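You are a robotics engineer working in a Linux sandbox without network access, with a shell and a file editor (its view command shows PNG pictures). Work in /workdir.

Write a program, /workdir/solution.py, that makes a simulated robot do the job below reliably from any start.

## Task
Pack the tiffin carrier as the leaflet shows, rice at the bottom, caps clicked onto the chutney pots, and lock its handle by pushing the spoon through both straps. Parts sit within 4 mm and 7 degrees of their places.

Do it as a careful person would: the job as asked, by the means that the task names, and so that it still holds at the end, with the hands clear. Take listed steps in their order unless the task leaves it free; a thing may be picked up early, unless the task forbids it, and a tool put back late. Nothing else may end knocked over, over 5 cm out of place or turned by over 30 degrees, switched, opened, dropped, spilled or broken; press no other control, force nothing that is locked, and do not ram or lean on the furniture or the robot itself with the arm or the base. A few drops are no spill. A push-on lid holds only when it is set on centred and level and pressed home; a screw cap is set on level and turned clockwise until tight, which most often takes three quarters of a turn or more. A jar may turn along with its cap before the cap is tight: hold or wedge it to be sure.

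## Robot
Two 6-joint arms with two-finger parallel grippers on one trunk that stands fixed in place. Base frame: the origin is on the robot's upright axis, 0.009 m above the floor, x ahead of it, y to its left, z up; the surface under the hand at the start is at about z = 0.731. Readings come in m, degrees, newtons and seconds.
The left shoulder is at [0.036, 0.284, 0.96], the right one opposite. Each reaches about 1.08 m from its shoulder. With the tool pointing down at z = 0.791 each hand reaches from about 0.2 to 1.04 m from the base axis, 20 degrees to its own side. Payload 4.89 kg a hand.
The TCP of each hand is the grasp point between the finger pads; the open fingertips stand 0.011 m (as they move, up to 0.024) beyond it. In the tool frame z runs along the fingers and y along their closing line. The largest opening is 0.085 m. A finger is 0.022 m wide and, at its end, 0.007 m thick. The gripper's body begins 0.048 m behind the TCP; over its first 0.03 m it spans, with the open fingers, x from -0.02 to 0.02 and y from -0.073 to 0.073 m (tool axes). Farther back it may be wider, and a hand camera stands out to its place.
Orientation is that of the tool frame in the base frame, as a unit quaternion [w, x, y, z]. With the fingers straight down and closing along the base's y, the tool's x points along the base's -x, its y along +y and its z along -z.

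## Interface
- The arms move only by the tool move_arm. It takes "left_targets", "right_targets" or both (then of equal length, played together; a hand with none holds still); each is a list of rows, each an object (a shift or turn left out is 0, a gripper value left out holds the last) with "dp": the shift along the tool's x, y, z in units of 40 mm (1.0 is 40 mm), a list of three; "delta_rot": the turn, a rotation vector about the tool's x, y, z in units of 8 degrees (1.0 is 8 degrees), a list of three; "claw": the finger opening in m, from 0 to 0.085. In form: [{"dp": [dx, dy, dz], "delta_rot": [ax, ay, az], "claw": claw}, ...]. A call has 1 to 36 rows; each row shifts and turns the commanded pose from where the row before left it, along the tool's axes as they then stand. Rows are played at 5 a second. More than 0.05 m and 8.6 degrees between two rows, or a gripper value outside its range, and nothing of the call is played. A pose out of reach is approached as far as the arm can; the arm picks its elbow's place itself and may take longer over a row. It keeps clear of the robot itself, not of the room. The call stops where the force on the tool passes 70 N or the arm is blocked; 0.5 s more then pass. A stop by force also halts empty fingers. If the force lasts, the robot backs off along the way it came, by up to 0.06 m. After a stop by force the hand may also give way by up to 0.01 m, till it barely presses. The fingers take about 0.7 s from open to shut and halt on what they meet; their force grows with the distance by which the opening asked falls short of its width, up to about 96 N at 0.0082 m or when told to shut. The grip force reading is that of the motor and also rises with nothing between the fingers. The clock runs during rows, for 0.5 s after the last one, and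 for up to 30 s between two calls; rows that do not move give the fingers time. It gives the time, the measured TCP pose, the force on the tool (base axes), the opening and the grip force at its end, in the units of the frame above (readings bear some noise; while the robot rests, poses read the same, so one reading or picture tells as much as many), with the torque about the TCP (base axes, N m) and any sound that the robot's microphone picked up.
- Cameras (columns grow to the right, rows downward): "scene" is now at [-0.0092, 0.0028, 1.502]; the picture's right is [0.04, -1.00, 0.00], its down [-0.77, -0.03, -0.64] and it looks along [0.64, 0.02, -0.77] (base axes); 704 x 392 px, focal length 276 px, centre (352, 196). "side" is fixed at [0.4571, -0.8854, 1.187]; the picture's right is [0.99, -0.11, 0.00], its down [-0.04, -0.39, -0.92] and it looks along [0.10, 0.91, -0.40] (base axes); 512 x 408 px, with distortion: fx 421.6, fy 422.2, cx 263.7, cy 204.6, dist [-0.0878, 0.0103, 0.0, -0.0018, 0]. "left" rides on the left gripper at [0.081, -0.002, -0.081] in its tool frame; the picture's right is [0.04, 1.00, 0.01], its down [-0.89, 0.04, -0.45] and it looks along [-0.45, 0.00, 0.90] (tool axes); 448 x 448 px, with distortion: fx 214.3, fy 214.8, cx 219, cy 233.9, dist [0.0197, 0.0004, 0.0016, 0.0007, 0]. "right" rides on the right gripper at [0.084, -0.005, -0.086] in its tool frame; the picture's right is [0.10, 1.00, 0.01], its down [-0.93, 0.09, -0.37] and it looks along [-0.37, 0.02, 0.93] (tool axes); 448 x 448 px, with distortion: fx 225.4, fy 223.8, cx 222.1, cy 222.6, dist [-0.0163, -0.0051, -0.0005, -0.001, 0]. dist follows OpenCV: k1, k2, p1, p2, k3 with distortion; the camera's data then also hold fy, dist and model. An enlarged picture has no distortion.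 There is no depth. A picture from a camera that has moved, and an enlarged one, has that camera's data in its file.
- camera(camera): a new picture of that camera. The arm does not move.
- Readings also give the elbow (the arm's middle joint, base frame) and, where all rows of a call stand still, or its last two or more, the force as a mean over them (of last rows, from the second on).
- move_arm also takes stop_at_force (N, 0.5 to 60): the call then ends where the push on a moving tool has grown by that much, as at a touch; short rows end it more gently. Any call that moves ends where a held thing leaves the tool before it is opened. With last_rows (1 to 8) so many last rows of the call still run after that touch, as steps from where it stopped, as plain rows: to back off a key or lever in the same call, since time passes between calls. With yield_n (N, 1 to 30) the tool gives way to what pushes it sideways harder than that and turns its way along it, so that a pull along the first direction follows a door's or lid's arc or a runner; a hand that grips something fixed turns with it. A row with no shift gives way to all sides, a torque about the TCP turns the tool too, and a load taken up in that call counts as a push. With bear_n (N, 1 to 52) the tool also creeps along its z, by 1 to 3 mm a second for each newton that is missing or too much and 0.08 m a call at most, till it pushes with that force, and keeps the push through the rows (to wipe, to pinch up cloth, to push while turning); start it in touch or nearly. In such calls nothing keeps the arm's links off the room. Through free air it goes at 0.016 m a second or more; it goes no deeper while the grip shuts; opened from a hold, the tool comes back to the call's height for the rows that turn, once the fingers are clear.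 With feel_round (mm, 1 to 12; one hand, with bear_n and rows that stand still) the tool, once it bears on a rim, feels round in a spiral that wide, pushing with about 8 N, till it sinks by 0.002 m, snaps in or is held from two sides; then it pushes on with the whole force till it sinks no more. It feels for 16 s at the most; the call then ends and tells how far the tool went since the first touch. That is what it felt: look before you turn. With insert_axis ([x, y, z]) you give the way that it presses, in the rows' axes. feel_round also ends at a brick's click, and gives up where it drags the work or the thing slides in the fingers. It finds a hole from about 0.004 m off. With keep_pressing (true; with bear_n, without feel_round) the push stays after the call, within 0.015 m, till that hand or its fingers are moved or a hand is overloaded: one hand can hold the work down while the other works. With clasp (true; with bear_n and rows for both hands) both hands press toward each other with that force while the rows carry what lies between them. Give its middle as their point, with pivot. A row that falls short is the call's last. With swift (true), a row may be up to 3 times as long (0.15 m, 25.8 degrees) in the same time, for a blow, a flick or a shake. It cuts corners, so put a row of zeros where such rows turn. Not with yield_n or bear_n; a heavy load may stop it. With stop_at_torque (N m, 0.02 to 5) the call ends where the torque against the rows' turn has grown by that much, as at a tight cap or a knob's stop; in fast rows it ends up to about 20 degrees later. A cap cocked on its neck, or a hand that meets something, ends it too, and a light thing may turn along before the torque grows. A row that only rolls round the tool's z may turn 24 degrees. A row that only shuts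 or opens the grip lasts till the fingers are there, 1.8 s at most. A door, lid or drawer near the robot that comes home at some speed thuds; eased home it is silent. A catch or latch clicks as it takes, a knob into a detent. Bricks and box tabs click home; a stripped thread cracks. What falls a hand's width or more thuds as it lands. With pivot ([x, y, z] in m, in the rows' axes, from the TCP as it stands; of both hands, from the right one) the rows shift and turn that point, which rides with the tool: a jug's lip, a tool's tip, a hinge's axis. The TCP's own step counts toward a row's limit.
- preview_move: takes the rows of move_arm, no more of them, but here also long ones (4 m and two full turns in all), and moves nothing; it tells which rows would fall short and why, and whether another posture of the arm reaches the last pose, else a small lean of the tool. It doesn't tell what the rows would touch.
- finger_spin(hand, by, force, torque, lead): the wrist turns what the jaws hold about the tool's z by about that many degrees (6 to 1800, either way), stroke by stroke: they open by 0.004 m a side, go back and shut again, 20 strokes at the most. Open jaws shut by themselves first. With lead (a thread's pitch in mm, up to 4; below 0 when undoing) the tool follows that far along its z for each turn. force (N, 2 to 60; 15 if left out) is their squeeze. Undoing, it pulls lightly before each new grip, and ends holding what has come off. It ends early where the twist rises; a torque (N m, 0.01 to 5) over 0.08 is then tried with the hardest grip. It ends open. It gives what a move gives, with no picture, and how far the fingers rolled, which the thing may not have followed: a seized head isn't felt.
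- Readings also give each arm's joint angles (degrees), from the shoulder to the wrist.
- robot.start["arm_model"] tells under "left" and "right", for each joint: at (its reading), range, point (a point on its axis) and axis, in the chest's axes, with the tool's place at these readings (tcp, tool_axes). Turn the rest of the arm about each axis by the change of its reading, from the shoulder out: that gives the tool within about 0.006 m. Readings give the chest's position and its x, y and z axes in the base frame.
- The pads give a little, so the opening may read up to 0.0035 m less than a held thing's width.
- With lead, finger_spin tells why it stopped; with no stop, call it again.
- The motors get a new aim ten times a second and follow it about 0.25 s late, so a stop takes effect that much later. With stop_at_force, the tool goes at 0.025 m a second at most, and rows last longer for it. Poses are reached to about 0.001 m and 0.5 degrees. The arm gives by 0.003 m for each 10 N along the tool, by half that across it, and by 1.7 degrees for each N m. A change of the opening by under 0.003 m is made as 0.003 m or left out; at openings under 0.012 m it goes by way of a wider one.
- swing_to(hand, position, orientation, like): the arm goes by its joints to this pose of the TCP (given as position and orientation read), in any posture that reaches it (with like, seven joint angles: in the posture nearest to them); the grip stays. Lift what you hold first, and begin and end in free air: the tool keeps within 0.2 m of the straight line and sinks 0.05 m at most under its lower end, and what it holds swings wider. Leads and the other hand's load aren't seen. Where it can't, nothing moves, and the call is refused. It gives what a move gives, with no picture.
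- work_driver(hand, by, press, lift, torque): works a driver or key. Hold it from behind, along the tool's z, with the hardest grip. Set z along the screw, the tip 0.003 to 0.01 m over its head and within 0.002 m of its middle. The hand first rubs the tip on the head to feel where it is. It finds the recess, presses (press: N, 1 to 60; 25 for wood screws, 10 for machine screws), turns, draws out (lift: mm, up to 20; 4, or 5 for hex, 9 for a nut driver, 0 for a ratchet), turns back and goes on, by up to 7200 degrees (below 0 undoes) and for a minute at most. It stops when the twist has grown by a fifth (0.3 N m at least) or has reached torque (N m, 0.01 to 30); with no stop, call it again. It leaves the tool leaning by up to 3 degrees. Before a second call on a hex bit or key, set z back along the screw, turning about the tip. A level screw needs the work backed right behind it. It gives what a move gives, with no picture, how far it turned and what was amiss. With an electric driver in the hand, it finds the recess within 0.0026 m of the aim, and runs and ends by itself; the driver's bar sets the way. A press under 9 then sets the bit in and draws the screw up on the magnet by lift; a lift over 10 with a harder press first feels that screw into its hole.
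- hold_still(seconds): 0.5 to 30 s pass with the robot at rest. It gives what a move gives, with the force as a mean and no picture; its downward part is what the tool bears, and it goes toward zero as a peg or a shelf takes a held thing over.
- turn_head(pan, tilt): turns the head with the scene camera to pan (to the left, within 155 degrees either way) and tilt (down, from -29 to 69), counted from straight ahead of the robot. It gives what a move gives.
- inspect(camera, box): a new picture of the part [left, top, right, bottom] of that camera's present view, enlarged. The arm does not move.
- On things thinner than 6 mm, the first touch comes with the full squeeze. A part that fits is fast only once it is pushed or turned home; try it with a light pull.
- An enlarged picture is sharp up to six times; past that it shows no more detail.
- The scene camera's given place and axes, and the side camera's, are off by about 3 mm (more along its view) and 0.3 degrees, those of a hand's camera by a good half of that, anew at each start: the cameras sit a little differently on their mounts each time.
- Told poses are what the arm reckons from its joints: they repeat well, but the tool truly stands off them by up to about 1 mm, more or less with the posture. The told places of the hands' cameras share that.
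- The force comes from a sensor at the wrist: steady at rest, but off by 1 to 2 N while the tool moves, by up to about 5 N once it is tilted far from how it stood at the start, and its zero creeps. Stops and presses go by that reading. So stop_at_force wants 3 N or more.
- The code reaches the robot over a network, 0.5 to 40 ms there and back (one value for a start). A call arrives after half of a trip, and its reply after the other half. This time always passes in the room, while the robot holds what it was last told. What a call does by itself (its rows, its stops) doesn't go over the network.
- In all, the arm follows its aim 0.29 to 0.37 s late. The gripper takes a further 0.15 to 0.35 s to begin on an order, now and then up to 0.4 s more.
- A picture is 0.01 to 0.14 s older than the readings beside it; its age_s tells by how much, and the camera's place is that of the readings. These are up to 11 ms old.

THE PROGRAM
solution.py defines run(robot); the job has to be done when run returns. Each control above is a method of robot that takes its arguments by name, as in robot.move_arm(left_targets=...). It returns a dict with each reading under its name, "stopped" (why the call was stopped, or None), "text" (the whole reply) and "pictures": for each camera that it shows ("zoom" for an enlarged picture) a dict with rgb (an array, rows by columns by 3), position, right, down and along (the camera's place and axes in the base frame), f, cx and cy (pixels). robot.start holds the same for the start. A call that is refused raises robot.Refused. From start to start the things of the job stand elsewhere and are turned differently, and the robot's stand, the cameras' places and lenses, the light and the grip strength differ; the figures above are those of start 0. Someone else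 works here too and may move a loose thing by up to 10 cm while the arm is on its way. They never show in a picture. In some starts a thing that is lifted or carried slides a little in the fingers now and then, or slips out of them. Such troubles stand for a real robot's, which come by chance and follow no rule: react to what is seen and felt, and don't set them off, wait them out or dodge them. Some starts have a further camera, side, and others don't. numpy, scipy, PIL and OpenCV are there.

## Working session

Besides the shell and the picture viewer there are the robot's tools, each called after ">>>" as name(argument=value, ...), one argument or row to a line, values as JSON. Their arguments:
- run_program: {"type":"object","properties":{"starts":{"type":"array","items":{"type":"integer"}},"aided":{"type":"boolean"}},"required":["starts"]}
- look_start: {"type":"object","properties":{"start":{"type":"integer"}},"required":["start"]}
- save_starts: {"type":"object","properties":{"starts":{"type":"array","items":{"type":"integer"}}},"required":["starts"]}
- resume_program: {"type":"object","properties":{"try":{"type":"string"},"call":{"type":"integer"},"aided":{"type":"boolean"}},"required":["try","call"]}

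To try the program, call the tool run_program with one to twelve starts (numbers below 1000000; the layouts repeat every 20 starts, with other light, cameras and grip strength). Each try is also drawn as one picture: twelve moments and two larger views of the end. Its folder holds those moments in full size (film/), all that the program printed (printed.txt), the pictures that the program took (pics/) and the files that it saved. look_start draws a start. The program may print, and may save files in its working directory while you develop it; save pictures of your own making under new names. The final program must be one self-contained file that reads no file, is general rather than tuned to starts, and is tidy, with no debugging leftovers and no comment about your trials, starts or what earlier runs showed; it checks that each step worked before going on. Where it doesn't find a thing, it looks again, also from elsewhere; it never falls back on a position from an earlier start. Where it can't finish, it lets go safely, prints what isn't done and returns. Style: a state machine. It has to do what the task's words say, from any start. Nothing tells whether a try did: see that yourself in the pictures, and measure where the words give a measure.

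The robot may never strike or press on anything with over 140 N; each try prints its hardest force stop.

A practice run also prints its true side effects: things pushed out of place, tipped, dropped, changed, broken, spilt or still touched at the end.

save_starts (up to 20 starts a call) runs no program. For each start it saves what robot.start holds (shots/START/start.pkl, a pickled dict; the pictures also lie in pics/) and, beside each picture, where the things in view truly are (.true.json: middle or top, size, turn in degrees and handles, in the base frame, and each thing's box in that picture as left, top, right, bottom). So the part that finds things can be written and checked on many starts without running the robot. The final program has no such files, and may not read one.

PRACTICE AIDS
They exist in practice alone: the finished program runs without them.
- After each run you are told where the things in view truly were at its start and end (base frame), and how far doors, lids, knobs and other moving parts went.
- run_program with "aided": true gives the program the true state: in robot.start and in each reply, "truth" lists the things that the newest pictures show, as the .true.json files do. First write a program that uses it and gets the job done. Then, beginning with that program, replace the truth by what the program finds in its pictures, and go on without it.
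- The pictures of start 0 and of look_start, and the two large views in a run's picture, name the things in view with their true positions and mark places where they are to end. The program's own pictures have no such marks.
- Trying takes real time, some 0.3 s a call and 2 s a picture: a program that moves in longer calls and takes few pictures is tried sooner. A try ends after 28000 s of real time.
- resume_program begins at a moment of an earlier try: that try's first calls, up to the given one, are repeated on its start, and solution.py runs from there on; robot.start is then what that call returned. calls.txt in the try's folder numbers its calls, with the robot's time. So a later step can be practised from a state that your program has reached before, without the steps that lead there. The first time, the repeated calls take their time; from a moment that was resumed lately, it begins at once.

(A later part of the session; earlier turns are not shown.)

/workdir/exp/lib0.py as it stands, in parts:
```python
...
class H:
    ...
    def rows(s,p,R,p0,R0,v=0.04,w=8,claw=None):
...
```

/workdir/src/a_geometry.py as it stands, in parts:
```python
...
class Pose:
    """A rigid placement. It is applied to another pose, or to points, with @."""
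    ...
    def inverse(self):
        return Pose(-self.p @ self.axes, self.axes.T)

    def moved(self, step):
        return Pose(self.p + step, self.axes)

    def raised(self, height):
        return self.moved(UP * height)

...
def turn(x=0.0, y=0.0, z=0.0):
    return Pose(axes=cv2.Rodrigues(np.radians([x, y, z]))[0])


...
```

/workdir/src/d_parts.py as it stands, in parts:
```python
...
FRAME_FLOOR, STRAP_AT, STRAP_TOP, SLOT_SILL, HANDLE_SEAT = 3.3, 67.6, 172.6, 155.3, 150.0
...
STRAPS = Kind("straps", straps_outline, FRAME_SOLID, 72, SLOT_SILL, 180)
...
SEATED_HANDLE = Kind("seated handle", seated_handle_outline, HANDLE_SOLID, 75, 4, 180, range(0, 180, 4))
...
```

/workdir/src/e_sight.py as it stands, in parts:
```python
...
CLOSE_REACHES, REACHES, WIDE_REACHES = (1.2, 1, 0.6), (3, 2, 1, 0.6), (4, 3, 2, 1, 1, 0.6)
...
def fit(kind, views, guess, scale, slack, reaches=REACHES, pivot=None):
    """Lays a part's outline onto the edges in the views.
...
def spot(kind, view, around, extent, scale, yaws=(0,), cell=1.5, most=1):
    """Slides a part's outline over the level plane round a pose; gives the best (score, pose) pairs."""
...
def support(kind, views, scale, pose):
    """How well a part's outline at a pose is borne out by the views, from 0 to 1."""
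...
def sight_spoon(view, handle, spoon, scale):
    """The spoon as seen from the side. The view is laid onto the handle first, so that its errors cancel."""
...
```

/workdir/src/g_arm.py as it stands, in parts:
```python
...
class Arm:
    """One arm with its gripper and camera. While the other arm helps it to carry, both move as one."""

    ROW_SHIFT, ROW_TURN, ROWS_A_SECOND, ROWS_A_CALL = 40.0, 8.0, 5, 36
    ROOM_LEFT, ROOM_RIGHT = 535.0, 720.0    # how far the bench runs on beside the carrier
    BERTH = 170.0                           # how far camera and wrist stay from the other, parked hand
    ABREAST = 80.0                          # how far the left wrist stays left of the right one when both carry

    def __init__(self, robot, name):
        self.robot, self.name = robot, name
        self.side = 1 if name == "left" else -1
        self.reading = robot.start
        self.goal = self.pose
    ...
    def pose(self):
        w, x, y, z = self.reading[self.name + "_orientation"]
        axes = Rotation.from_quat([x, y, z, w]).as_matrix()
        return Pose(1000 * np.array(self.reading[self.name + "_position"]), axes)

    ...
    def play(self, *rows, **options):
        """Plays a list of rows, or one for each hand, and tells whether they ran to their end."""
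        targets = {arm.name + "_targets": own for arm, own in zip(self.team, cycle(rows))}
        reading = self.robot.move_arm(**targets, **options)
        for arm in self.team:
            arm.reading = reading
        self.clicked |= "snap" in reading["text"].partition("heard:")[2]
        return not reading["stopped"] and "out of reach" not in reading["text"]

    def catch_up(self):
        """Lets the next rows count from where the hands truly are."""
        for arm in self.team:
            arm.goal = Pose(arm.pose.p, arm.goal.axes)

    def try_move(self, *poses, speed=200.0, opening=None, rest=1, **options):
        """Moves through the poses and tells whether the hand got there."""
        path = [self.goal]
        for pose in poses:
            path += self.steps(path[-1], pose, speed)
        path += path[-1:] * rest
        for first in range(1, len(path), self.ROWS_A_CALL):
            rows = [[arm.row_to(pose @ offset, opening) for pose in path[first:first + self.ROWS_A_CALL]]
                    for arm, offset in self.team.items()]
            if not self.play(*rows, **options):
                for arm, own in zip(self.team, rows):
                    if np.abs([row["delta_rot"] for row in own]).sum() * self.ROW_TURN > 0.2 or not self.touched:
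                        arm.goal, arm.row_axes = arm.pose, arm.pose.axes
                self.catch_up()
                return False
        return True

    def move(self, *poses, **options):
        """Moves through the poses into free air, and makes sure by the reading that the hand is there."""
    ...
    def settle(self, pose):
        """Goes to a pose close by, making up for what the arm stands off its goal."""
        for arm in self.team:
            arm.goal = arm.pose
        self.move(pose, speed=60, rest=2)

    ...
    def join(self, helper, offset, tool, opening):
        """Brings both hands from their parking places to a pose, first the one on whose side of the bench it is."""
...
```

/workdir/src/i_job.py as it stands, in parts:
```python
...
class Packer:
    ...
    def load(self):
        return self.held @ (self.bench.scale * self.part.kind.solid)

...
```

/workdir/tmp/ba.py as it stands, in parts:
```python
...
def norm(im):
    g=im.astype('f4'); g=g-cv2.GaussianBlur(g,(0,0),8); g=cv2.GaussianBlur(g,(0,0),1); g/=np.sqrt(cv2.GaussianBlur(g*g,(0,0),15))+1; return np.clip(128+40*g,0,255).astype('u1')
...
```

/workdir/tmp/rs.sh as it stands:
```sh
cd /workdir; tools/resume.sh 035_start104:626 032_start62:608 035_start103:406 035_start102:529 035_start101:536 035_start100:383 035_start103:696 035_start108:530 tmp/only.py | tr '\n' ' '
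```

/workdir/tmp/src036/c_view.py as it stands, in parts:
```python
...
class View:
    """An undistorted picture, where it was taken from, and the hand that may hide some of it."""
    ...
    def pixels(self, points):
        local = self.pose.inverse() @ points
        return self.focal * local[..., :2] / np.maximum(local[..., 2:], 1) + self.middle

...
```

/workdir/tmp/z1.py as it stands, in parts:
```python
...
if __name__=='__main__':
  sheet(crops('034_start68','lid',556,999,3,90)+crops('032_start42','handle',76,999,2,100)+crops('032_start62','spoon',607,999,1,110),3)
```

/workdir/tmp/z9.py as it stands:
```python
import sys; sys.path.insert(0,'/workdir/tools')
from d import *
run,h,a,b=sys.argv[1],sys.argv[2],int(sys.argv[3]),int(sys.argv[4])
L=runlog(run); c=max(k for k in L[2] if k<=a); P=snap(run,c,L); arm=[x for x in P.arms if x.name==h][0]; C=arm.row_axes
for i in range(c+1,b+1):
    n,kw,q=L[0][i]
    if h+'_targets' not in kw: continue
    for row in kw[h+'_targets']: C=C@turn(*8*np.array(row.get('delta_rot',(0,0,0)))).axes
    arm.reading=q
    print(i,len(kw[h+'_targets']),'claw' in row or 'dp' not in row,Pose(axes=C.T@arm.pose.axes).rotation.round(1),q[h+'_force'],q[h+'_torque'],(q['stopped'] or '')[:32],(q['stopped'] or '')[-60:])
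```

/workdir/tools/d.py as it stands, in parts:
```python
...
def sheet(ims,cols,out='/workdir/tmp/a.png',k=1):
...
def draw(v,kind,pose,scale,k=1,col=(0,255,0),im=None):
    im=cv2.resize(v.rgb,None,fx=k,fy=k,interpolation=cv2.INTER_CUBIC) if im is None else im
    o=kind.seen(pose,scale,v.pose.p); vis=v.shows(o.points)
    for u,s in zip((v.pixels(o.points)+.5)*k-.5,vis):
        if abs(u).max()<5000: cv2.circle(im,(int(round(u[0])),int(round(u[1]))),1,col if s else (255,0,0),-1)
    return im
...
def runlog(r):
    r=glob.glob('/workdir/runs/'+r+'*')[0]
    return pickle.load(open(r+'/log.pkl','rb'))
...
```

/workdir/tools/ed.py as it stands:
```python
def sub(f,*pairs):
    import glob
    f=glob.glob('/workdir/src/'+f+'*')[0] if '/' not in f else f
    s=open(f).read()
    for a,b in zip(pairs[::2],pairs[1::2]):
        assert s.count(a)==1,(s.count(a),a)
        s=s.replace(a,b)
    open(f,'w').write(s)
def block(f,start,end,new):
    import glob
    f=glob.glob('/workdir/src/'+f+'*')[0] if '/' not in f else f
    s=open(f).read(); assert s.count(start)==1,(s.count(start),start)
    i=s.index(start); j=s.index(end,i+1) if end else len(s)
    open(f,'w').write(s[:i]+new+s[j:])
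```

```bash
cd /workdir && python tmp/z9.py 034_start65 right 72 92 | cut -c1-200; python tmp/z9.py 034_start61 right 120 136 | cut -c1-200; python - <<'E'
import sys; sys.path.insert(0,'/workdir/tools')
from d import *
L=runlog('034_start65')
for i in range(77,92):
    if L[0][i][2].get('stopped'): print(i,L[0][i][2]['text'][:900]); break
E
```

```text
73 20 False [ 0.2  0.1 -0.2] [3.3, 0.2, -2.2] [-0.06, -0.12, -0.02]  
75 9 False [-0.  -0.   1.2] [1.7, 0.8, -0.4] [-0.01, -0.14, -0.73]  
78 4 False [-0.   0.1  1.3] [2.2, 0.6, 0.0] [-0.21, -0.03, -0.67]  
79 4 False [-0.  -0.1  1.3] [2.1, 1.4, -0.4] [-0.2, -0.04, -0.69]  
80 3 False [-0.   0.1  1.9] [4.3, 1.5, 0.5] [-0.21, 0.02, -1.01]  
82 2 False [-0.   0.1  1.8] [4.1, 1.5, 0.8] [-0.17, 0.0, -0.97]  
83 36 False [0.  0.  1.7] [4.9, 1.8, 0.6] [-0.2, 0.09, -0.93]  
84 36 False [0.  0.  1.8] [4.9, 3.0, 0.6] [-0.19, 0.06, -0.97]  
85 36 False [ 0.1 -0.2  2.3] [3.1, 3.7, 0.1] [0.04, -0.06, -1.23]  
86 29 False [ 0.3 -0.3  3.1] [2.1, 0.7, -1.3] [-0.18, 0.03, -0.56] stopped in row 27 (left hand): t ose now lies on the row's line, as far along as the tool got
87 3 True [ 0.3 -0.3  2.1] [-0.1, 1.0, 0.3] [-0.15, -0.02, 0.03]  
88 20 False [ 0.3 -0.3  2.1] [0.0, 0.4, -0.4] [-0.07, 0.0, 0.02]  
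89 2 False [ 0.3 -0.3  2.1] [-0.3, 0.2, -0.3] [-0.04, -0.05, 0.03]  
92 8 False [-0.  -0.2  2.3] [0.5, 0.3, -0.3] [-0.05, 0.06, 0.01]  
121 7 False [ 0.3 -0.5 -0.8] [3.0, -3.3, -3.4] [-0.09, -0.33, 0.41]  
122 4 False [ 0.3 -0.5 -0.8] [4.1, -3.1, -3.0] [-0.07, -0.35, 0.32]  
123 3 False [ 0.3 -0.7 -1.2] [3.5, -6.4, -3.9] [0.31, -0.49, 0.59]  
125 2 False [ 0.5 -0.9 -1.3] [5.1, -4.6, -3.6] [0.16, -0.46, 0.45]  
126 36 False [ 0.4 -0.8 -1.2] [5.3, -4.7, -2.8] [0.15, -0.42, 0.42]  
127 36 False [ 0.4 -0.8 -1.3] [4.4, -5.5, -3.9] [0.22, -0.47, 0.44]  
128 34 False [ 1.  -1.  -1.9] [0.5, -2.5, -2.4] [-0.1, -0.18, 0.15] stopped in row 31 (left hand): t ose now lies on the row's line, as far along as the tool got
129 3 True [ 0.7 -0.9 -1.5] [1.2, -0.8, 0.6] [0.02, 0.18, 0.08]  
130 15 False [ 0.5 -0.6 -1.4] [1.1, -0.6, 0.5] [0.0, 0.18, 0.06]  
131 2 False [ 0.3 -0.6 -1.3] [1.5, -0.8, 0.7] [0.03, 0.2, 0.07]  
132 2 False [ 0.3 -0.6 -1.3] [1.1, -0.9, 0.6] [0.04, 0.16, 0.06]  
133 6 False [ 0.3 -0.6 -1.3] [1.3, -0.7, 1.1] [-0.03, 0.18, 0.1]  
134 18 False [-1.  -1.5 -0.7] [0.4, -0.3, 0.0] [0.02, 0.03, 0.0]  
135 2 False [-1.  -1.5 -0.9] [0.0, -0.5, 0.1] [0.04, -0.04, -0.01]  
86 time_s: 156.8
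left_position: [0.5924, -0.019, 0.8109]
left_orientation: [-0.236, -0.616, 0.723, -0.203]
left_force: [-0.5, 1.0, -5.1]
left_torque: [-0.08, 0.39, 0.41]
left_gripper_width: 0.0043
left_grip_force: 66.1
left_joint angles: [15.9, 37.9, 0.0, 101.7, 144.8, 54.0, 98.4]
left_elbow: [0.3093, 0.3418, 1.2949]
right_position: [0.7158, -0.0482, 0.8098]
right_orientation: [0.003, -0.631, 0.775, 0.0]
right_force: [2.1, 0.7, -1.3]
right_torque: [-0.18, 0.03, -0.56]
right_gripper_width: 0.0029
right_grip_force: 64.3
right_joint angles: [19.3, 45.9, 0.0, 75.5, 121.8, 89.9, -59.0]
right_elbow: [0.3461, -0.3128, 1.2561]
left joints allow a turn about the tool's z of: [270.0, -80.0]
right joints allow a turn about the tool's z of: [230.0, -110.0]
chest position: [0.0001, -0.0001, 0.96]
chest axes: [[1.0, 0.0, -0.0001], [0.0, 1.0, 0.0], [0.0001, 0.0, 1.0]]
head pan, tilt: [-6.1, 51.7]
stopped 
```

```bash
cd /workdir && python - <<'E'
import sys; sys.path.insert(0,'/workdir/tools')
from d import *
import re,collections
C=collections.Counter()
for r in ('034_start65','034_start80','035_start104','034_start68'):
    L=runlog(r)
    for n,kw,q in L[0]:
        if q.get('stopped'): C[len([k for k in kw if 'targets' in k]),re.sub(r'[\d.]+','N',q['stopped'])[:260]]+=1
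for k,v in C.items(): print(v,k)
E
python tmp/z9.py 035_start104 left 167 200 | cut -c1-130
```

```text
31 (2, "stopped in row N (left hand): the force on the tool changed by as much as was asked; the commanded pose now lies on the row's line, as far along as the tool got")
57 (2, "stopped in row N (right hand): the force on the tool changed by as much as was asked; the commanded pose now lies on the row's line, as far along as the tool got")
63 (1, "stopped in row N (right hand): the force on the tool changed by as much as was asked; the commanded pose now lies on the row's line, as far along as the tool got")
2 (1, "stopped in row N (left hand): the force on the tool changed by as much as was asked; the commanded pose now lies on the row's line, as far along as the tool got")
2 (1, 'stopped in row N (right hand): the held thing left the tool; the commanded pose is now the measured one')
168 4 False [-0.1 -1.1  0.6] [2.9, 0.3, -0.1] [0.1, -0.41, -0.39]  
169 4 False [-0.1 -0.9  0.5] [2.7, 0.8, -0.9] [0.07, -0.36, -0.42]  
170 3 False [-0.1 -1.8  0.8] [4.1, 2.5, 2.0] [-0.31, -0.3, -0.65]  
172 2 False [-0.1 -1.8  0.8] [4.1, 2.5, 2.2] [-0.29, -0.32, -0.64]  
173 36 False [-1.2 -1.1  0.1] [3.7, -0.2, -2.4] [0.36, -0.34, 0.02] stopped in row 20 (left hand): t ose now lies on the row's lin
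174 36 False [-1.3 -1.2  0. ] [5.4, 3.1, -1.5] [0.22, -0.42, -0.1] stopped in row 6 (left hand): th ose now lies on the row's line
175 36 False [-1.2 -1.2  0.3] [4.5, 1.4, -3.0] [0.22, -0.43, -0.04] stopped in row 8 (left hand): th ose now lies on the row's lin
176 36 False [-1.4 -1.3  0.2] [4.8, 1.0, -2.8] [0.28, -0.43, -0.06] stopped in row 3 (left hand): th ose now lies on the row's lin
177 3 False [-0.7 -1.   0.1] [8.0, 3.8, -2.2] [0.09, -0.49, -0.17]  
179 3 False [-0.8 -0.9  0.2] [6.7, 4.2, -2.8] [0.01, -0.5, -0.08]  
180 36 False [-1.6 -1.3  0.3] [3.8, 1.7, -3.1] [0.21, -0.32, -0.07] stopped in row 9 (left hand): th ose now lies on the row's lin
181 36 False [-2.  -1.8  0.3] [3.3, 0.9, -1.9] [0.39, -0.39, -0.02] stopped in row 8 (right hand): t ose now lies on the row's lin
182 33 False [-2.4 -1.9  0.4] [3.9, 0.8, -1.8] [0.28, -0.3, -0.03] stopped in row 3 (right hand): t ose now lies on the row's line
183 32 False [-2.7 -2.3  0.5] [2.3, 2.2, -1.8] [0.44, -0.34, -0.04] stopped in row 11 (right hand):  ose now lies on the row's lin
184 23 False [-2.9 -2.7  0.7] [3.6, 1.3, -2.2] [0.29, -0.26, -0.06] stopped in row 3 (right hand): t ose now lies on the row's lin
185 21 False [-2.9 -3.   0.8] [3.3, 1.3, -2.7] [0.49, -0.28, -0.17] stopped in row 3 (left hand): th ose now lies on the row's lin
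186 20 False [-3.2 -3.2  1. ] [3.9, 0.9, -2.8] [0.36, -0.29, -0.08] stopped in row 3 (left hand): th ose now lies on the row's lin
187 19 False [-3.6 -3.6  1. ] [4.0, 1.0, -2.2] [0.39, -0.22, -0.08] stopped in row 3 (left hand): th ose now lies on the row's lin
188 18 False [-4.  -4.1  1.1] [2.5, 1.1, -1.1] [0.35, -0.17, -0.08] stopped in row 3 (left hand): th ose now lies on the row's lin
189 17 False [-4.2 -4.3  1.2] [2.8, 1.7, -1.5] [0.42, -0.21, -0.09] stopped in row 3 (right hand): t ose now lies on the row's lin
190 15 False [-4.1 -4.6  1.3] [2.3, 2.9, -1.4] [0.38, -0.12, -0.2] stopped in row 4 (right hand): t ose now lies on the row's line
191 13 False [-3.9 -5.   1. ] [3.6, 2.0, -1.5] [0.46, -0.19, -0.18] stopped in row 4 (right hand): t ose now lies on the row's lin
192 11 False [-4.1 -5.4  1.2] [1.4, 1.6, -1.2] [0.53, -0.26, -0.09] stopped in row 3 (left hand): th ose now lies on the row's lin
193 9 False [-4.  -5.7  1.2] [1.7, 3.0, -0.7] [0.51, -0.22, -0.14] stopped in row 4 (left hand): th ose now lies on the row's line
194 3 True [-4.2 -5.7  1.2] [-0.7, -1.2, -1.1] [0.04, -0.03, 0.09]  
195 11 False [-3.5 -5.4  0.9] [-0.7, -0.8, -0.4] [0.06, -0.02, 0.13]  
196 2 False [-3.5 -5.4  0.9] [-1.0, -0.7, -0.3] [0.07, -0.05, 0.14]  
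197 2 False [-3.5 -5.4  0.9] [-0.6, -0.9, -0.6] [0.07, -0.02, 0.1]  
198 6 False [-3.4 -5.5  0.9] [-1.1, -1.3, -0.6] [0.1, -0.09, 0.17]  
199 2 False [-3.5 -5.4  0.9] [-0.3, -1.0, -0.6] [0.07, -0.01, 0.09]  
200 18 False [ 5.7 -3.  -1.2] [0.0, -1.0, 0.0] [0.17, 0.0, 0.04]  
```

```bash
cd /workdir && python - <<'E'
import sys; sys.path.insert(0,'/workdir/tools')
from ed import *
sub('g_','''    ROOM_LEFT, ROOM_RIGHT = 535.0''','''    GIVE = 1.7                              # degrees for each newton metre on the tool
    ROOM_LEFT, ROOM_RIGHT = 535.0''',
'''    def catch_up(self):
        """Lets the next rows count from where the hands truly are."""
        for arm in self.team:
            arm.goal = Pose(arm.pose.p, arm.goal.axes)
''','''    def catch_up(self, turned=False):
        """Lets the next rows count from where the hands truly are."""
        for arm in self.team:
            if turned:
                arm.row_axes = (turn(*-self.GIVE * np.array(arm.reading[arm.name + "_torque"])) @ arm.pose).axes
            arm.goal = Pose(arm.pose.p, arm.row_axes if turned else arm.goal.axes)
''',
'''                for arm, own in zip(self.team, rows):
                    if np.abs([row["delta_rot"] for row in own]).sum() * self.ROW_TURN > 0.2 or not self.touched:
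                        arm.goal, arm.row_axes = arm.pose, arm.pose.axes
                self.catch_up()
''','''                turning = np.abs([row["delta_rot"] for row in rows[0]]).sum() * self.ROW_TURN > 0.2
                self.catch_up(turning or len(rows) > 1 or not self.touched)
''',
'''        for arm in self.team:
            arm.goal = arm.pose
        self.move(pose, speed=60, rest=2)
''','''        for arm in self.team:
            arm.goal = arm.pose
        if self.squeeze > 5:    # hands that hold the same thing must stay as they are to each other
            self.helpers = {helper: self.pose.inverse() @ helper.pose for helper in self.helpers}
        self.move(pose, speed=60, rest=2)
''')
E
python - <<'E'
import sys; sys.path.insert(0,'/workdir/tools')
from d import *
for r in sorted(glob.glob('/workdir/runs/03[24]_*')+glob.glob('/workdir/runs/04[01]_*')):
    r=r[14:]; L=runlog(r)
    ms=[F['views'][0][0] for n,F in enumerate(L[1]) if F['who']=='measure_spoon']
    out=[]
    for i in ms[:9]:
        if i+2>=len(L[0]): continue
        n,kw,q=L[0][i+1]
        h=[h for h in ('left','right') if h+'_targets' in kw]
        if not h or 'dp' not in kw[h[0]+'_targets'][0]: continue
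        h=h[0]; f0=np.array(L[0][i-1][2].get(h+'_force',[0,0,0]))
        out.append('%.1f%s'%(np.linalg.norm(np.array(q[h+'_force'])-f0),'*' if L[0][i+2][2].get('stopped') else ''))
    print(r[:3],r[9:],' '.join(out))
E
```

```text
032 40 0.8 0.9 0.8
032 41 0.4 0.3 0.5
032 42 
032 45 0.7 0.2 0.4* 1.0
032 46 0.6 0.2 1.6
032 47 0.3 0.1* 1.3 0.5
032 48 0.6* 0.7 1.1 9.8* 2.6* 3.6
032 49 0.7 0.5 0.6 6.5* 1.4 0.2
032 62 
032 63 0.4 0.6 1.2
032 64 0.7 0.3 0.9
032 69 0.6 0.4 0.6
034 60 0.2 0.5 0.4 0.4
034 61 0.2 0.4 0.7 0.4
034 65 0.8 0.8* 3.8* 0.5 0.4 0.3
034 66 0.5 0.2 0.7 0.5
034 67 1.5 0.5 0.4
034 68 0.4* 0.7* 0.1* 0.5* 0.4* 0.5* 0.3* 0.4* 0.5*
034 80 0.8 0.4 0.8 0.3
034 82 0.3 0.3 0.3
034 83 1.0* 0.4 0.5 0.3* 1.3
034 84 0.6 0.4 0.2
034 86 0.9 1.1 0.4 1.8
034 89 0.5 0.6 0.6* 0.4
040 62 0.7 0.7 0.6 0.6
041 104 0.6* 0.1* 0.6* 0.8* 0.5 1.3* 0.3* 1.7* 2.4*
```

```bash
cd /workdir && python - <<'E'
import sys; sys.path.insert(0,'/workdir/tools')
from ed import *
sub('g_','''        """Goes to a pose close by, making up for what the arm stands off its goal."""
''','''        """Goes to a pose close by, unless something is in the way, making up for what the arm stands off its goal."""
''','''        self.move(pose, speed=60, rest=2)
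''','''        if not (self.try_move(pose, speed=24, rest=2, stop_at_force=4) or self.touched):
            raise self.mishap
''')
E
grep -n "SEATED_HANDLE\|^STRAPS\|^HANDLE\|^SPOON" src/*.py | head -20; sed -n 1,263p src/d_parts.py
```

```text
src/d_parts.py:187:HANDLE_SOLID = np.vstack([lattice(span(-x, x), (-y, y), z)
src/d_parts.py:189:SPOON_SOLID = spoon_outline(UP).points
src/d_parts.py:241:STRAPS = Kind("straps", straps_outline, FRAME_SOLID, 72, SLOT_SILL, 180)
src/d_parts.py:247:HANDLE = Kind("handle", handle_outline, HANDLE_SOLID, 75, 4, 180, range(0, 180, 4))
src/d_parts.py:248:SEATED_HANDLE = Kind("seated handle", seated_handle_outline, HANDLE_SOLID, 75, 4, 180, range(0, 180, 4))
src/d_parts.py:249:SPOON = Kind("spoon", spoon_outline, np.r_[SPOON_SOLID, RESTS_SOLID], 99, 5, 360, range(0, 360, 3))
src/d_parts.py:263:SPOON_HOLLOW = replace(SPOON, outline=lambda eye: bowl_outline(1.6).inner())
src/e_sight.py:206:    found = best_of(fit(SEATED_HANDLE, [view], pose, scale, (3, 3, 0, 0, 0, 1))
src/e_sight.py:207:                    for _, pose in spot(SEATED_HANDLE, view, handle, (22, 22), scale, cell=1.0, most=4))
src/i_job.py:33:SPOON_LEGS = (138, 3.5), (24, 20), (0, 3.5)     # how far the spoon has yet to go after each push, and its speed
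src/i_job.py:447:        kind = SEATED_HANDLE if part.kind is HANDLE else part.kind.on_any_ground
src/i_job.py:451:        slack = 3, 3, {FRAME: 0, STRAPS: 0, SEATED_HANDLE: 0.2}.get(kind, 3), 0, 0, 1.5 * bool(kind.period)


# ------------------------------------------------------------------------------------------------------- parts

TIN_RADIUS, TIN_HEIGHT, TIN_WALL, TIN_FLOOR, TIN_PITCH = 63.6, 47.0, 1.25, 4.5, 43.0
FRAME_FLOOR, STRAP_AT, STRAP_TOP, SLOT_SILL, HANDLE_SEAT = 3.3, 67.6, 172.6, 155.3, 150.0
BOARD_HEIGHT, DIVIDER_TOP, LINER_TOP, POT_HEIGHT, LID_HEIGHT, BOWL_AT = 11.3, 14.0, 12.5, 27.0, 18.0, 78.0


@dataclass
class Outline:
    """Edge points with their tangents.

    Seen from the eye, the part's own colour lies left of an outer edge (sense 1), right of an inner edge (-1), and
    on either side of an edge of sense 0.
    """
    points: np.ndarray
    tangents: np.ndarray
    sense: np.ndarray

    def __add__(self, other):
        return Outline(np.r_[self.points, other.points], np.r_[self.tangents, other.tangents],
                       np.r_[self.sense, other.sense])

    def __getitem__(self, which):
        return Outline(self.points[which], self.tangents[which], self.sense[which])

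    def placed(self, pose, scale=1.0):
        return Outline(pose @ (scale * self.points), self.tangents @ pose.axes.T, self.sense)

    def both_ends(self):
        return self + self.placed(turn(z=180))

    def inner(self):
        return Outline(self.points, self.tangents, -self.sense)

    def either_side(self):
        return Outline(self.points, self.tangents, 0 * self.sense)


def trace(corners, spacing=2.0, closed=False):
    corners = np.array(corners, float)
    if closed:
        corners = np.r_[corners, corners[:1]]
    sides = np.diff(corners, axis=0)
    marks = np.r_[0, np.cumsum(np.linalg.norm(sides, axis=1))]
    count = int(marks[-1] / spacing) + 1
    along = (np.arange(count) + 0.5) * marks[-1] / count
    side = np.searchsorted(marks, along) - 1
    tangents = unit(sides[side])
    return Outline(corners[side] + tangents * (along - marks[side])[:, None], tangents, np.ones(count))


def flat(corners, z, spacing=2.0, closed=False):
    return trace([(x, y, z) for x, y in corners], spacing, closed)


def ring(radius, z, spacing=2.0):
    return trace(circle(radius, z, 180), spacing, closed=True)


def silhouette(points, eye, spacing=1.5):
    """The outline of the convex solid that the points span."""
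    toward = unit(eye - points.mean(axis=0))
    right = unit(np.cross((0, 1, 0), toward))
    seen = (points - eye) @ np.c_[right, np.cross(toward, right)] / ((eye - points) @ toward)[:, None]
    return trace(points[cv2.convexHull(np.float32(1000 * seen), returnPoints=False)[:, 0]], spacing, closed=True)


def sighted(points, eye, z):
    """Where the lines of sight to some points pass a height."""
    rays = eye - points
    return points[:, :2] + rays[:, :2] * (z - points[:, 2:]) / rays[:, 2:]


def revolved(profile):
    return np.vstack([circle(radius, z, 60) for radius, z in profile])


def rim(radius, wall, z, spacing):
    return ring(radius, z, spacing) + ring(radius - wall, z, spacing).inner()


TIN_RIM = rim(TIN_RADIUS, TIN_WALL, TIN_HEIGHT, 3.5)
LUG_TOP = flat([(65.5, -1.45), (74.3, -1.45), (74.3, 1.45), (65.5, 1.45)], 0, 1.2)
LUG_BODY = lattice((62, 74.3), (-1.45, 1.45), (-9.8, 0))
LUG_PLACES = [turn(z=yaw) @ shift(0, y, TIN_HEIGHT - 9.8) for yaw, y in product((0, 180), (-10.8, 10.8))]


def tin_outline(eye):
    outline = TIN_RIM
    for place in LUG_PLACES:
        sides = silhouette(LUG_BODY, place.inverse() @ eye).either_side()
        lug = (LUG_TOP + sides[(sides.points[:, 2] < -0.5) & (sides.points[:, 0] > 65)]).placed(place)
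        outline += lug[apart(sighted(lug.points, eye, TIN_HEIGHT), 0) > TIN_RADIUS + 1]
    return outline


def strap_outline(eye, lowest, spacing):
    faces = STRAP_AT + np.array([-1.4, 1.4])
    corners = np.r_[lattice(faces, (-8.25, 8.25), (lowest, STRAP_TOP - 7.8)), lattice(faces, (-3.5, 3.5), STRAP_TOP)]
    strap = silhouette(corners, eye, spacing).either_side()
    return strap[strap.points[:, 2] > lowest + 1]


def straps_outline(eye, lowest=SLOT_SILL - 6, spacing=0.8):
    half_turn = turn(z=180)
    return strap_outline(eye, lowest, spacing) + strap_outline(half_turn @ eye, lowest, spacing).placed(half_turn)


def frame_outline(eye):
    floor = ring(61.6, FRAME_FLOOR, 3)
    chock = flat([(64, -9.5), (72, -9.5), (72, 9.5), (64, 9.5)], 5.7)
    chocks = (chock.placed(turn(z=45)) + chock.placed(turn(z=-45))).both_ends()
    return floor[np.abs(floor.points[:, 1]) > 10] + chocks + straps_outline(eye, FRAME_FLOOR, 4)


def leaflet_outline(eye):
    return trace([(40, 209, 50), (0, 209, -8), (0, -209, -8), (40, -209, 50)], 4)


IDLI_BODY = revolved([(14, 0), (19.6, 2.8), (22.1, 6), (22.95, 11.7), (22.4, 13.8), (20.4, 16.1), (16.3, 18.7), (9, 21)])
CAP_BODY = revolved([(24.4, 0), (24.4, 9.8), (23.4, 11)])
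LADDU_BALL = revolved([(14.4, 11.8), (15.2, 15), (14.8, 18.5), (11.55, 26.5), (7.4, 30.5), (3, 31.8)])


def pot_outline(eye):
    return rim(21.6, 1.0, POT_HEIGHT, 1.5)


def lid_outline(eye):
    return ring(64, 5.5, 3) + ring(23, LID_HEIGHT).either_side()


def handle_outline(eye):
    """The plate and its slots, as far as the grip above them doesn't hide them."""
    end = flat([(20, -12.25), (73.6, -12.25), (73.6, 12.25), (20, 12.25)], 4.0)
    slot = flat([(65.35, -9), (69.85, -9), (69.85, 9), (65.35, 9)], 4.0, 1.2, closed=True).inner()
    plate = (end + slot).both_ends()
    return plate[np.any(np.abs(sighted(plate.points, eye, 48)) > (33, 9.5), axis=1)]


def lower_edge(eye, ends, half_width, z):
    """The lower edge of a bar's side, if the eye is far enough to that side to make it out."""
    edge = flat([(x, np.copysign(half_width, eye[1])) for x in ends], z, 3).either_side()
    return edge if abs(eye[1]) > 0.6 * eye[2] else edge[:0]


def seated_handle_outline(eye):
    tips = straps_outline(eye + HANDLE_SEAT * UP, HANDLE_SEAT + 4).placed(shift(z=-HANDLE_SEAT))
    return handle_outline(eye).either_side() + tips + lower_edge(eye, (-73.6, 73.6), 12.25, 0)


def toppled_handle_outline(eye):
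    """The plate's edge and the wires that are uppermost when the handle lies on its side."""
    outline = flat([(-74, -2.4), (74, -2.4), (74, 2.4), (-74, 2.4)], 24.5, 3, closed=True)
    for side in (1, -1):
        wire = np.array([(46.2 * side, 4, 21), (43.5 * side, 26.5, 21), (35.5 * side, 40.5, 20)])
        outline += trace(wire + (1.6, 0, 0), 1.2) + trace(wire[::-1] - (1.6, 0, 0), 1.2)
    return outline


def bowl_outline(inset):
    return trace(circle(1, 5.1, 60) * (20.7 - inset, 14.4 - inset, 1) + (BOWL_AT, 0, 0), 1.2, closed=True)


def spoon_outline(eye):
    stem = flat([(55, 4.25), (-92, 4.25)], 5.3, 3) + flat([(-92, -4.25), (55, -4.25)], 5.3, 3)
    tip = trace([(-92, 4.25, 5.3), (-99, 2, 4.6), (-99, -2, 4.6), (-92, -4.25, 5.3)], 0.4)
    bowl = bowl_outline(0)
    return stem + tip + bowl[bowl.points[:, 0] > 58] + lower_edge(eye, (-90, 55), 4.25, 3)


def disc(radius, z):
    points = lattice(span(-radius, radius), span(-radius, radius), z)
    return np.r_[points[apart(points, 0) < radius], ring(radius, z, 4).points]


def tin_solid(filling):
    rings = [(TIN_RADIUS - TIN_WALL / 2, z) for z in span(5, TIN_HEIGHT, 10)]
    return np.vstack([disc(60, filling)] + [ring(radius, z, 4).points for radius, z in rings] +
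                     [lattice((-74, -69, 69, 74), (-12, 12), (28, 37))])


FRAME_SOLID = np.r_[disc(72, 5.7), lattice((-69, -66.2, 66.2, 69), span(-8.25, 8.25), span(0, STRAP_TOP))]
LEAFLET_SOLID = turn(y=-56).moved((-10, 0, -10)) @ lattice(span(0, 320, 10), span(-218, 218, 10), 0)
HANDLE_SOLID = np.vstack([lattice(span(-x, x), (-y, y), z)
                          for x, y, z in ((73.6, 12.3, 5), (46, 12, 18), (39, 10, 32), (31, 8, 44), (31, 8, 55))])
SPOON_SOLID = spoon_outline(UP).points
RESTS_SOLID = lattice((-79, -73, 31, 37), span(-15, 15), 2)
BOARD_SOLID = lattice(span(-375, 375), span(-95, 224), 0)

PALE, WARM, BLUE = np.array([0.25, 0.3, 0.45]), np.array([0.6, 0.1, -0.7]), np.array([-0.6, 0.0, 0.6])


@dataclass(eq=False)
class Kind:
    """What the parts of one sort have in common."""
    name: str
    outline: callable           # its edges as seen from a point
    solid: np.ndarray           # points on its surface, for keeping clear of it
    radius: float
    level: float                # the height of its outline
    period: int = 0             # the turn after which it looks the same, 0 if it is round
    yaws: range = range(1)      # the turns to try when spotting it
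    tint: np.ndarray = field(default_factory=lambda: PALE)
    lie: Pose = None            # of a fallen part: its own frame in that of the outline

    def seen(self, pose, scale, eye):
        return self.outline(pose.inverse() @ eye / scale).placed(pose, scale)

    def fallen(self, lie, **changes):
        return replace(self, solid=lie @ self.solid, lie=lie, **changes)

    @property
    def proper(self):
        """The kind as it is meant to stand."""
        return {kind.name: kind for kind in (CAP, HANDLE, SPOON)}.get(self.name, self)

    @property
    def small(self):
        return self.radius < 30

    @property
    def plain(self):
        """The kind without the details that are too small to spot it by."""
        return ANY_TIN if self in TINS else self

    @property
    def light_or_dark(self):
        return replace(self, outline=lambda eye: self.outline(eye).either_side())

    @property
    def on_any_ground(self):
        """The kind as it is sought in front of steel or paper, where a pale part may be the darker one."""
        return self.light_or_dark if self.proper in (IDLI, LID, HANDLE, SPOON) else self


LEAFLET = Kind("leaflet", leaflet_outline, LEAFLET_SOLID, 209, 0, 360, range(-24, 25, 2))
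FRAME = Kind("frame", frame_outline, FRAME_SOLID, 72, FRAME_FLOOR, 180, range(60, 121, 3))
STRAPS = Kind("straps", straps_outline, FRAME_SOLID, 72, SLOT_SILL, 180)
ANY_TIN = Kind("tin", lambda eye: TIN_RIM, TIN_RIM.points, 74, TIN_HEIGHT)
RICE_TIN = Kind("rice tin", tin_outline, tin_solid(32.6), 74, TIN_HEIGHT, 180)
QUARTERED_TIN = Kind("quartered tin", tin_outline, tin_solid(DIVIDER_TOP), 74, TIN_HEIGHT, 180)
GREEN_TIN = Kind("green tin", tin_outline, tin_solid(LINER_TOP), 74, TIN_HEIGHT, 180)
LID = Kind("lid", lid_outline, np.r_[disc(64, 6.5), disc(40, 9.5), disc(23, LID_HEIGHT)], 64, 5.5)
HANDLE = Kind("handle", handle_outline, HANDLE_SOLID, 75, 4, 180, range(0, 180, 4))
SEATED_HANDLE = Kind("seated handle", seated_handle_outline, HANDLE_SOLID, 75, 4, 180, range(0, 180, 4))
SPOON = Kind("spoon", spoon_outline, np.r_[SPOON_SOLID, RESTS_SOLID], 99, 5, 360, range(0, 360, 3))
CAP = Kind("cap", partial(silhouette, CAP_BODY), CAP_BODY, 24.5, 5.5, tint=BLUE)
POT = Kind("pot", pot_outline, revolved([(21.5, z) for z in (3, 11, 19, POT_HEIGHT)]), 21.5, POT_HEIGHT)
IDLI = Kind("idli", partial(silhouette, IDLI_BODY), IDLI_BODY, 23, 10.5)
LADDU = Kind("laddu", partial(silhouette, LADDU_BALL), LADDU_BALL, 16, 18, tint=WARM)
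TINS = RICE_TIN, QUARTERED_TIN, GREEN_TIN

UPTURNED_CAP = CAP.fallen(turn(x=180).raised(11))
UPTURNED_HANDLE = HANDLE.fallen(turn(x=180).raised(4))
TOPPLED_HANDLE = HANDLE.fallen(turn(x=-92).moved((0, -1.6, 12.4)), outline=toppled_handle_outline, level=22,
                               period=360, yaws=range(0, 360, 3))
FLAT_SPOON = replace(SPOON, solid=SPOON_SOLID).fallen(Pose())
UPTURNED_SPOON = FLAT_SPOON.fallen(turn(x=180).raised(9))
CAP_HOLLOW = replace(CAP, outline=lambda eye: ring(22.5, 11).inner(), tint=PALE)
SPOON_HOLLOW = replace(SPOON, outline=lambda eye: bowl_outline(1.6).inner())
```

```bash
cd /workdir && cat > tmp/y1.py <<'E'
import sys; sys.path.insert(0,'/workdir/tools')
from d import *
from multiprocessing import Pool
D=pickle.load(open('/workdir/tmp/z8.pkl','rb'))
def vw(e):
    p=dict(e['pic']); p['rgb']=cv2.imdecode(p['rgb'],1)[...,::-1].copy(); return View(p,Pose())
def one(e):
    v=vw(e); F=e['F']; H=Pose(*F['handle']); b=v.pose; t=e['t']
    r=sight_spoon(v,H,Pose(*F['guess']),F['scale'])
    off=(b@v.pose.inverse()@H).p-H.p
    return off,r.quality,(r.pose@(0,0,500*t['size'][2]))-1000*np.array(t['centre'])
if __name__=='__main__':
    R=Pool(2).map(one,D); last=None
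    for e,(off,q,err) in zip(D,R):
        if e['run']!=last: print('\n'+e['run'][:3],e['run'][9:].ljust(3),end=' '); last=e['run']
        print('[%5.1f %4.1f] %.2f %4.1f'%(*off[:2],q,err[2]),end=' | ')
E
python tmp/y1.py
```

```text
032 40  [ -5.0  0.3] 0.69  0.4 | [ -4.9 -0.1] 0.72  0.3 | [ -4.7 -0.1] 0.63 -0.0 | [ -5.0  0.6] 0.62  1.1 | 
032 41  [  2.3 -3.0] 0.82  1.8 | [  2.3 -3.0] 0.74  1.3 | [  2.3 -3.0] 0.52  1.1 | [  2.3 -3.0] 0.62  1.7 | 
032 45  [  5.1  1.7] 0.78 -1.6 | [  5.1  1.7] 0.74 -1.3 | [  5.1  1.7] 0.50  0.3 | [  4.9  2.0] 0.54  0.3 | 
032 46  [ -2.7 -4.0] 0.78 -1.0 | [ -2.7 -4.2] 0.66 -0.2 | [ -2.7 -4.2] 0.59 -1.0 | [ -2.7 -4.1] 0.55 -0.4 | 
032 47  [ -5.6  0.5] 0.66  0.4 | [ -5.6  0.5] 0.61  0.4 | [ -5.5  0.5] 0.62  0.3 | [ -5.6  0.5] 0.62  0.5 | 
032 48  [  1.4 -0.3] 0.78 -1.7 | [  1.3  0.2] 0.78 -1.3 | [  1.4  0.3] 0.73 -1.0 | [  0.9  0.1] 0.49 -7.3 | 
032 49  [ -1.6  1.7] 0.83  0.3 | [ -1.5  1.6] 0.76  0.5 | [ -1.3  1.6] 0.61  1.1 | [ -0.0  0.0] 0.00  1.9 | 
032 63  [  6.2  1.7] 0.78  1.0 | [  6.3  1.5] 0.71  1.1 | [  6.3  1.5] 0.58  2.3 | [  6.2  1.6] 0.59  2.2 | 
032 64  [ -4.5  0.5] 0.69 -0.1 | [ -4.5  0.5] 0.70  0.1 | [ -4.5  0.5] 0.62  0.5 | [ -4.5  0.5] 0.51  1.7 | 
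032 69  [ -7.7  4.4] 0.77  0.6 | [ -7.7  4.4] 0.73  0.7 | [ -7.7  4.5] 0.65  0.6 | [ -7.6  4.6] 0.56  0.5 | 
034 60  [ -3.1  6.8] 0.77  0.0 | [ -3.1  6.8] 0.75  0.8 | [ -3.0  6.8] 0.64  0.7 | [ -3.1  6.8] 0.61  0.9 | 
034 61  [ -6.3 -1.1] 0.77 -0.8 | [ -6.3 -1.1] 0.71 -0.2 | [ -6.3 -1.1] 0.61 -0.8 | [ -6.3 -1.0] 0.56 -0.0 | 
034 65  [  2.3 -1.9] 0.78 -0.2 | [  2.3 -1.8] 0.73  0.8 | [  2.8 -2.1] 0.66 -1.6 | [  2.9 -2.1] 0.66 -0.8 | 
034 66  [ -7.4  7.2] 0.64  0.6 | [ -7.5  4.8] 0.63  0.5 | [ -7.4  4.9] 0.60  0.9 | [ -7.5  7.1] 0.59  0.6 | 
034 67  [ -6.1  4.2] 0.75 -0.7 | [ -6.1  4.3] 0.70 -0.2 | [ -6.1  4.3] 0.64  0.3 | [ -6.1  4.3] 0.65 -0.1 | 
034 68  [-15.8 -3.9] 0.45  7.6 | [-15.8 -3.0] 0.53  5.2 | [-15.7 -2.4] 0.47  5.6 | [-15.7 -2.5] 0.68 13.4 | 
034 80  [-11.2  3.8] 0.76  1.9 | [-11.2  3.9] 0.72  1.9 | [-11.2  3.9] 0.59  1.0 | [-10.9  0.9] 0.59  1.4 | 
034 82  [ -6.4 -1.7] 0.60  1.1 | [ -6.4 -1.8] 0.56  0.5 | [ -6.4 -1.7] 0.54  1.3 | [ -6.4 -2.0] 0.55  1.2 | 
034 83  [ -2.1 -5.1] 0.75  2.5 | [ -2.1 -3.6] 0.79  1.8 | [ -2.2 -3.6] 0.75  2.6 | [ -2.2 -3.6] 0.52  2.3 | 
034 84  [ -0.5 -0.2] 0.69 -1.0 | [ -0.6 -0.6] 0.67 -0.4 | [ -0.6 -0.6] 0.54  0.3 | [ -0.0 -0.0] 0.00 -0.2 | 
034 86  [ -5.2  0.5] 0.66 -0.4 | [ -5.2 -0.8] 0.67  0.4 | [ -5.2 -0.9] 0.67  0.2 | [ -5.2  0.6] 0.67  0.2 | 
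034 89  [  1.8 -1.3] 0.78  0.8 | [  1.8 -1.5] 0.70  0.0 | [  1.9 -1.4] 0.53  1.4 | [  1.9 -1.4] 0.58  1.1 | 
035 100 [-17.9 -0.1] 0.70 -0.5 | [-17.8 -0.3] 0.65 -0.8 | [-18.3  1.2] 0.62  2.6 | [-18.2  1.2] 0.63  3.3 | 
035 105 [  0.5  3.5] 0.80 -0.9 | [  0.4  3.5] 0.74 -0.3 | [  0.5  3.6] 0.68  0.0 | [  0.4  3.7] 0.65 -0.2 | 
035 106 [ -9.2  0.8] 0.64 -0.5 | [ -9.3  0.7] 0.62 -0.2 | [ -9.2  0.9] 0.56  0.4 | [ -9.2  0.8] 0.58  1.3 | 
040 62  [ -9.8 -0.0] 0.71 -1.4 | [ -9.8 -0.3] 0.68 -1.0 | [ -9.8 -0.4] 0.58 -0.9 | [ -9.8  0.4] 0.52  0.1 | 
041 104 [ -6.8  1.0] 0.71 -6.1 | [ -6.9  1.0] 0.68 -6.0 | [ -6.9  1.0] 0.70 -5.6 | [ -6.8  1.0] 0.70 -5.7 | 
```

```bash
cd /workdir && cat > tmp/y2.py <<'E'
import sys; sys.path.insert(0,'/workdir/tmp')
from y1 import *
ims=[]
for run in ('041_start104','034_start83'):
    e=[e for e in D if e['run']==run][0]
    v=vw(e); F=e['F']; H=Pose(*F['handle']); s=F['scale']
    for sc,p in spot(SEATED_HANDLE,v,H,(22,22),s,cell=1.0,most=4): print('%.2f'%sc,(p.p-H.p)[:2],end=' ')
    print()
    for dx in range(-16,9,2):
        f=fit(SEATED_HANDLE,[v],H.moved((dx,1 if '104' in run else -4,0)),s,(3,3,0,0,0,1),CLOSE_REACHES); print(dx,(f.pose.p-H.p)[:2].round(1),'%.2f'%f.quality,'%.2f'%support(STRAPS,[v],s,f.pose.raised(-HANDLE_SEAT*s)),end=' | ')
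    print()
    r=sight_spoon(v,H,Pose(*F['guess']),s)
    c=v.pixels(H.p).astype(int); k=3
    raw=cv2.resize(v.rgb,None,fx=k,fy=k,interpolation=cv2.INTER_CUBIC); im=draw(v,SEATED_HANDLE,H,s,k)
    sl=np.s_[max(0,(c[1]-80)*k):(c[1]+40)*k,max(0,(c[0]-130)*k):(c[0]+190)*k]
    ims+=[raw[sl],im[sl]]
sheet(ims,2,k=0.9)
E
python tmp/y2.py
```

```text
0.46 [-8.  1.] 0.29 [-5. 22.] 0.20 [-10. -22.] 0.13 [21. 22.] 
-16 [-16.7   1.4] 0.38 0.53 | -14 [-13.5   1.7] 0.43 0.49 | -12 [-11.7   1.3] 0.49 0.54 | -10 [-9.   1.4] 0.49 0.50 | -8 [-8.1  1.2] 0.50 0.51 | -6 [-6.8  1. ] 0.65 0.52 | -4 [-4.6  0.8] 0.43 0.41 | -2 [-2.9  0.7] 0.41 0.45 | 0 [-0.2  0.4] 0.37 0.43 | 2 [0.5 0.3] 0.36 0.42 | 4 [ 3.5 -0. ] 0.32 0.41 | 6 [ 5.7 -0.1] 0.31 0.38 | 8 [8.9 0.3] 0.28 0.35 | 
0.65 [-2. -4.] 0.35 [-4. 17.] 0.26 [-22.  -4.] 0.17 [21.  2.] 
-16 [-15.1  -2.8] 0.38 0.68 | -14 [-14.4  -2.8] 0.39 0.70 | -12 [-12.7  -2.6] 0.42 0.69 | -10 [-9.8 -4.3] 0.25 0.36 | -8 [-6.6 -3.9] 0.36 0.38 | -6 [-6.6 -3.9] 0.36 0.38 | -4 [-2.3 -3.4] 0.63 0.55 | -2 [-2.1 -4.9] 0.67 0.62 | 0 [-2.1 -5. ] 0.68 0.62 | 2 [ 2.3 -4.2] 0.47 0.63 | 4 [ 2.3 -4.2] 0.48 0.63 | 6 [ 7.1 -4. ] 0.34 0.55 | 8 [ 8. -4.] 0.33 0.58 | 
```

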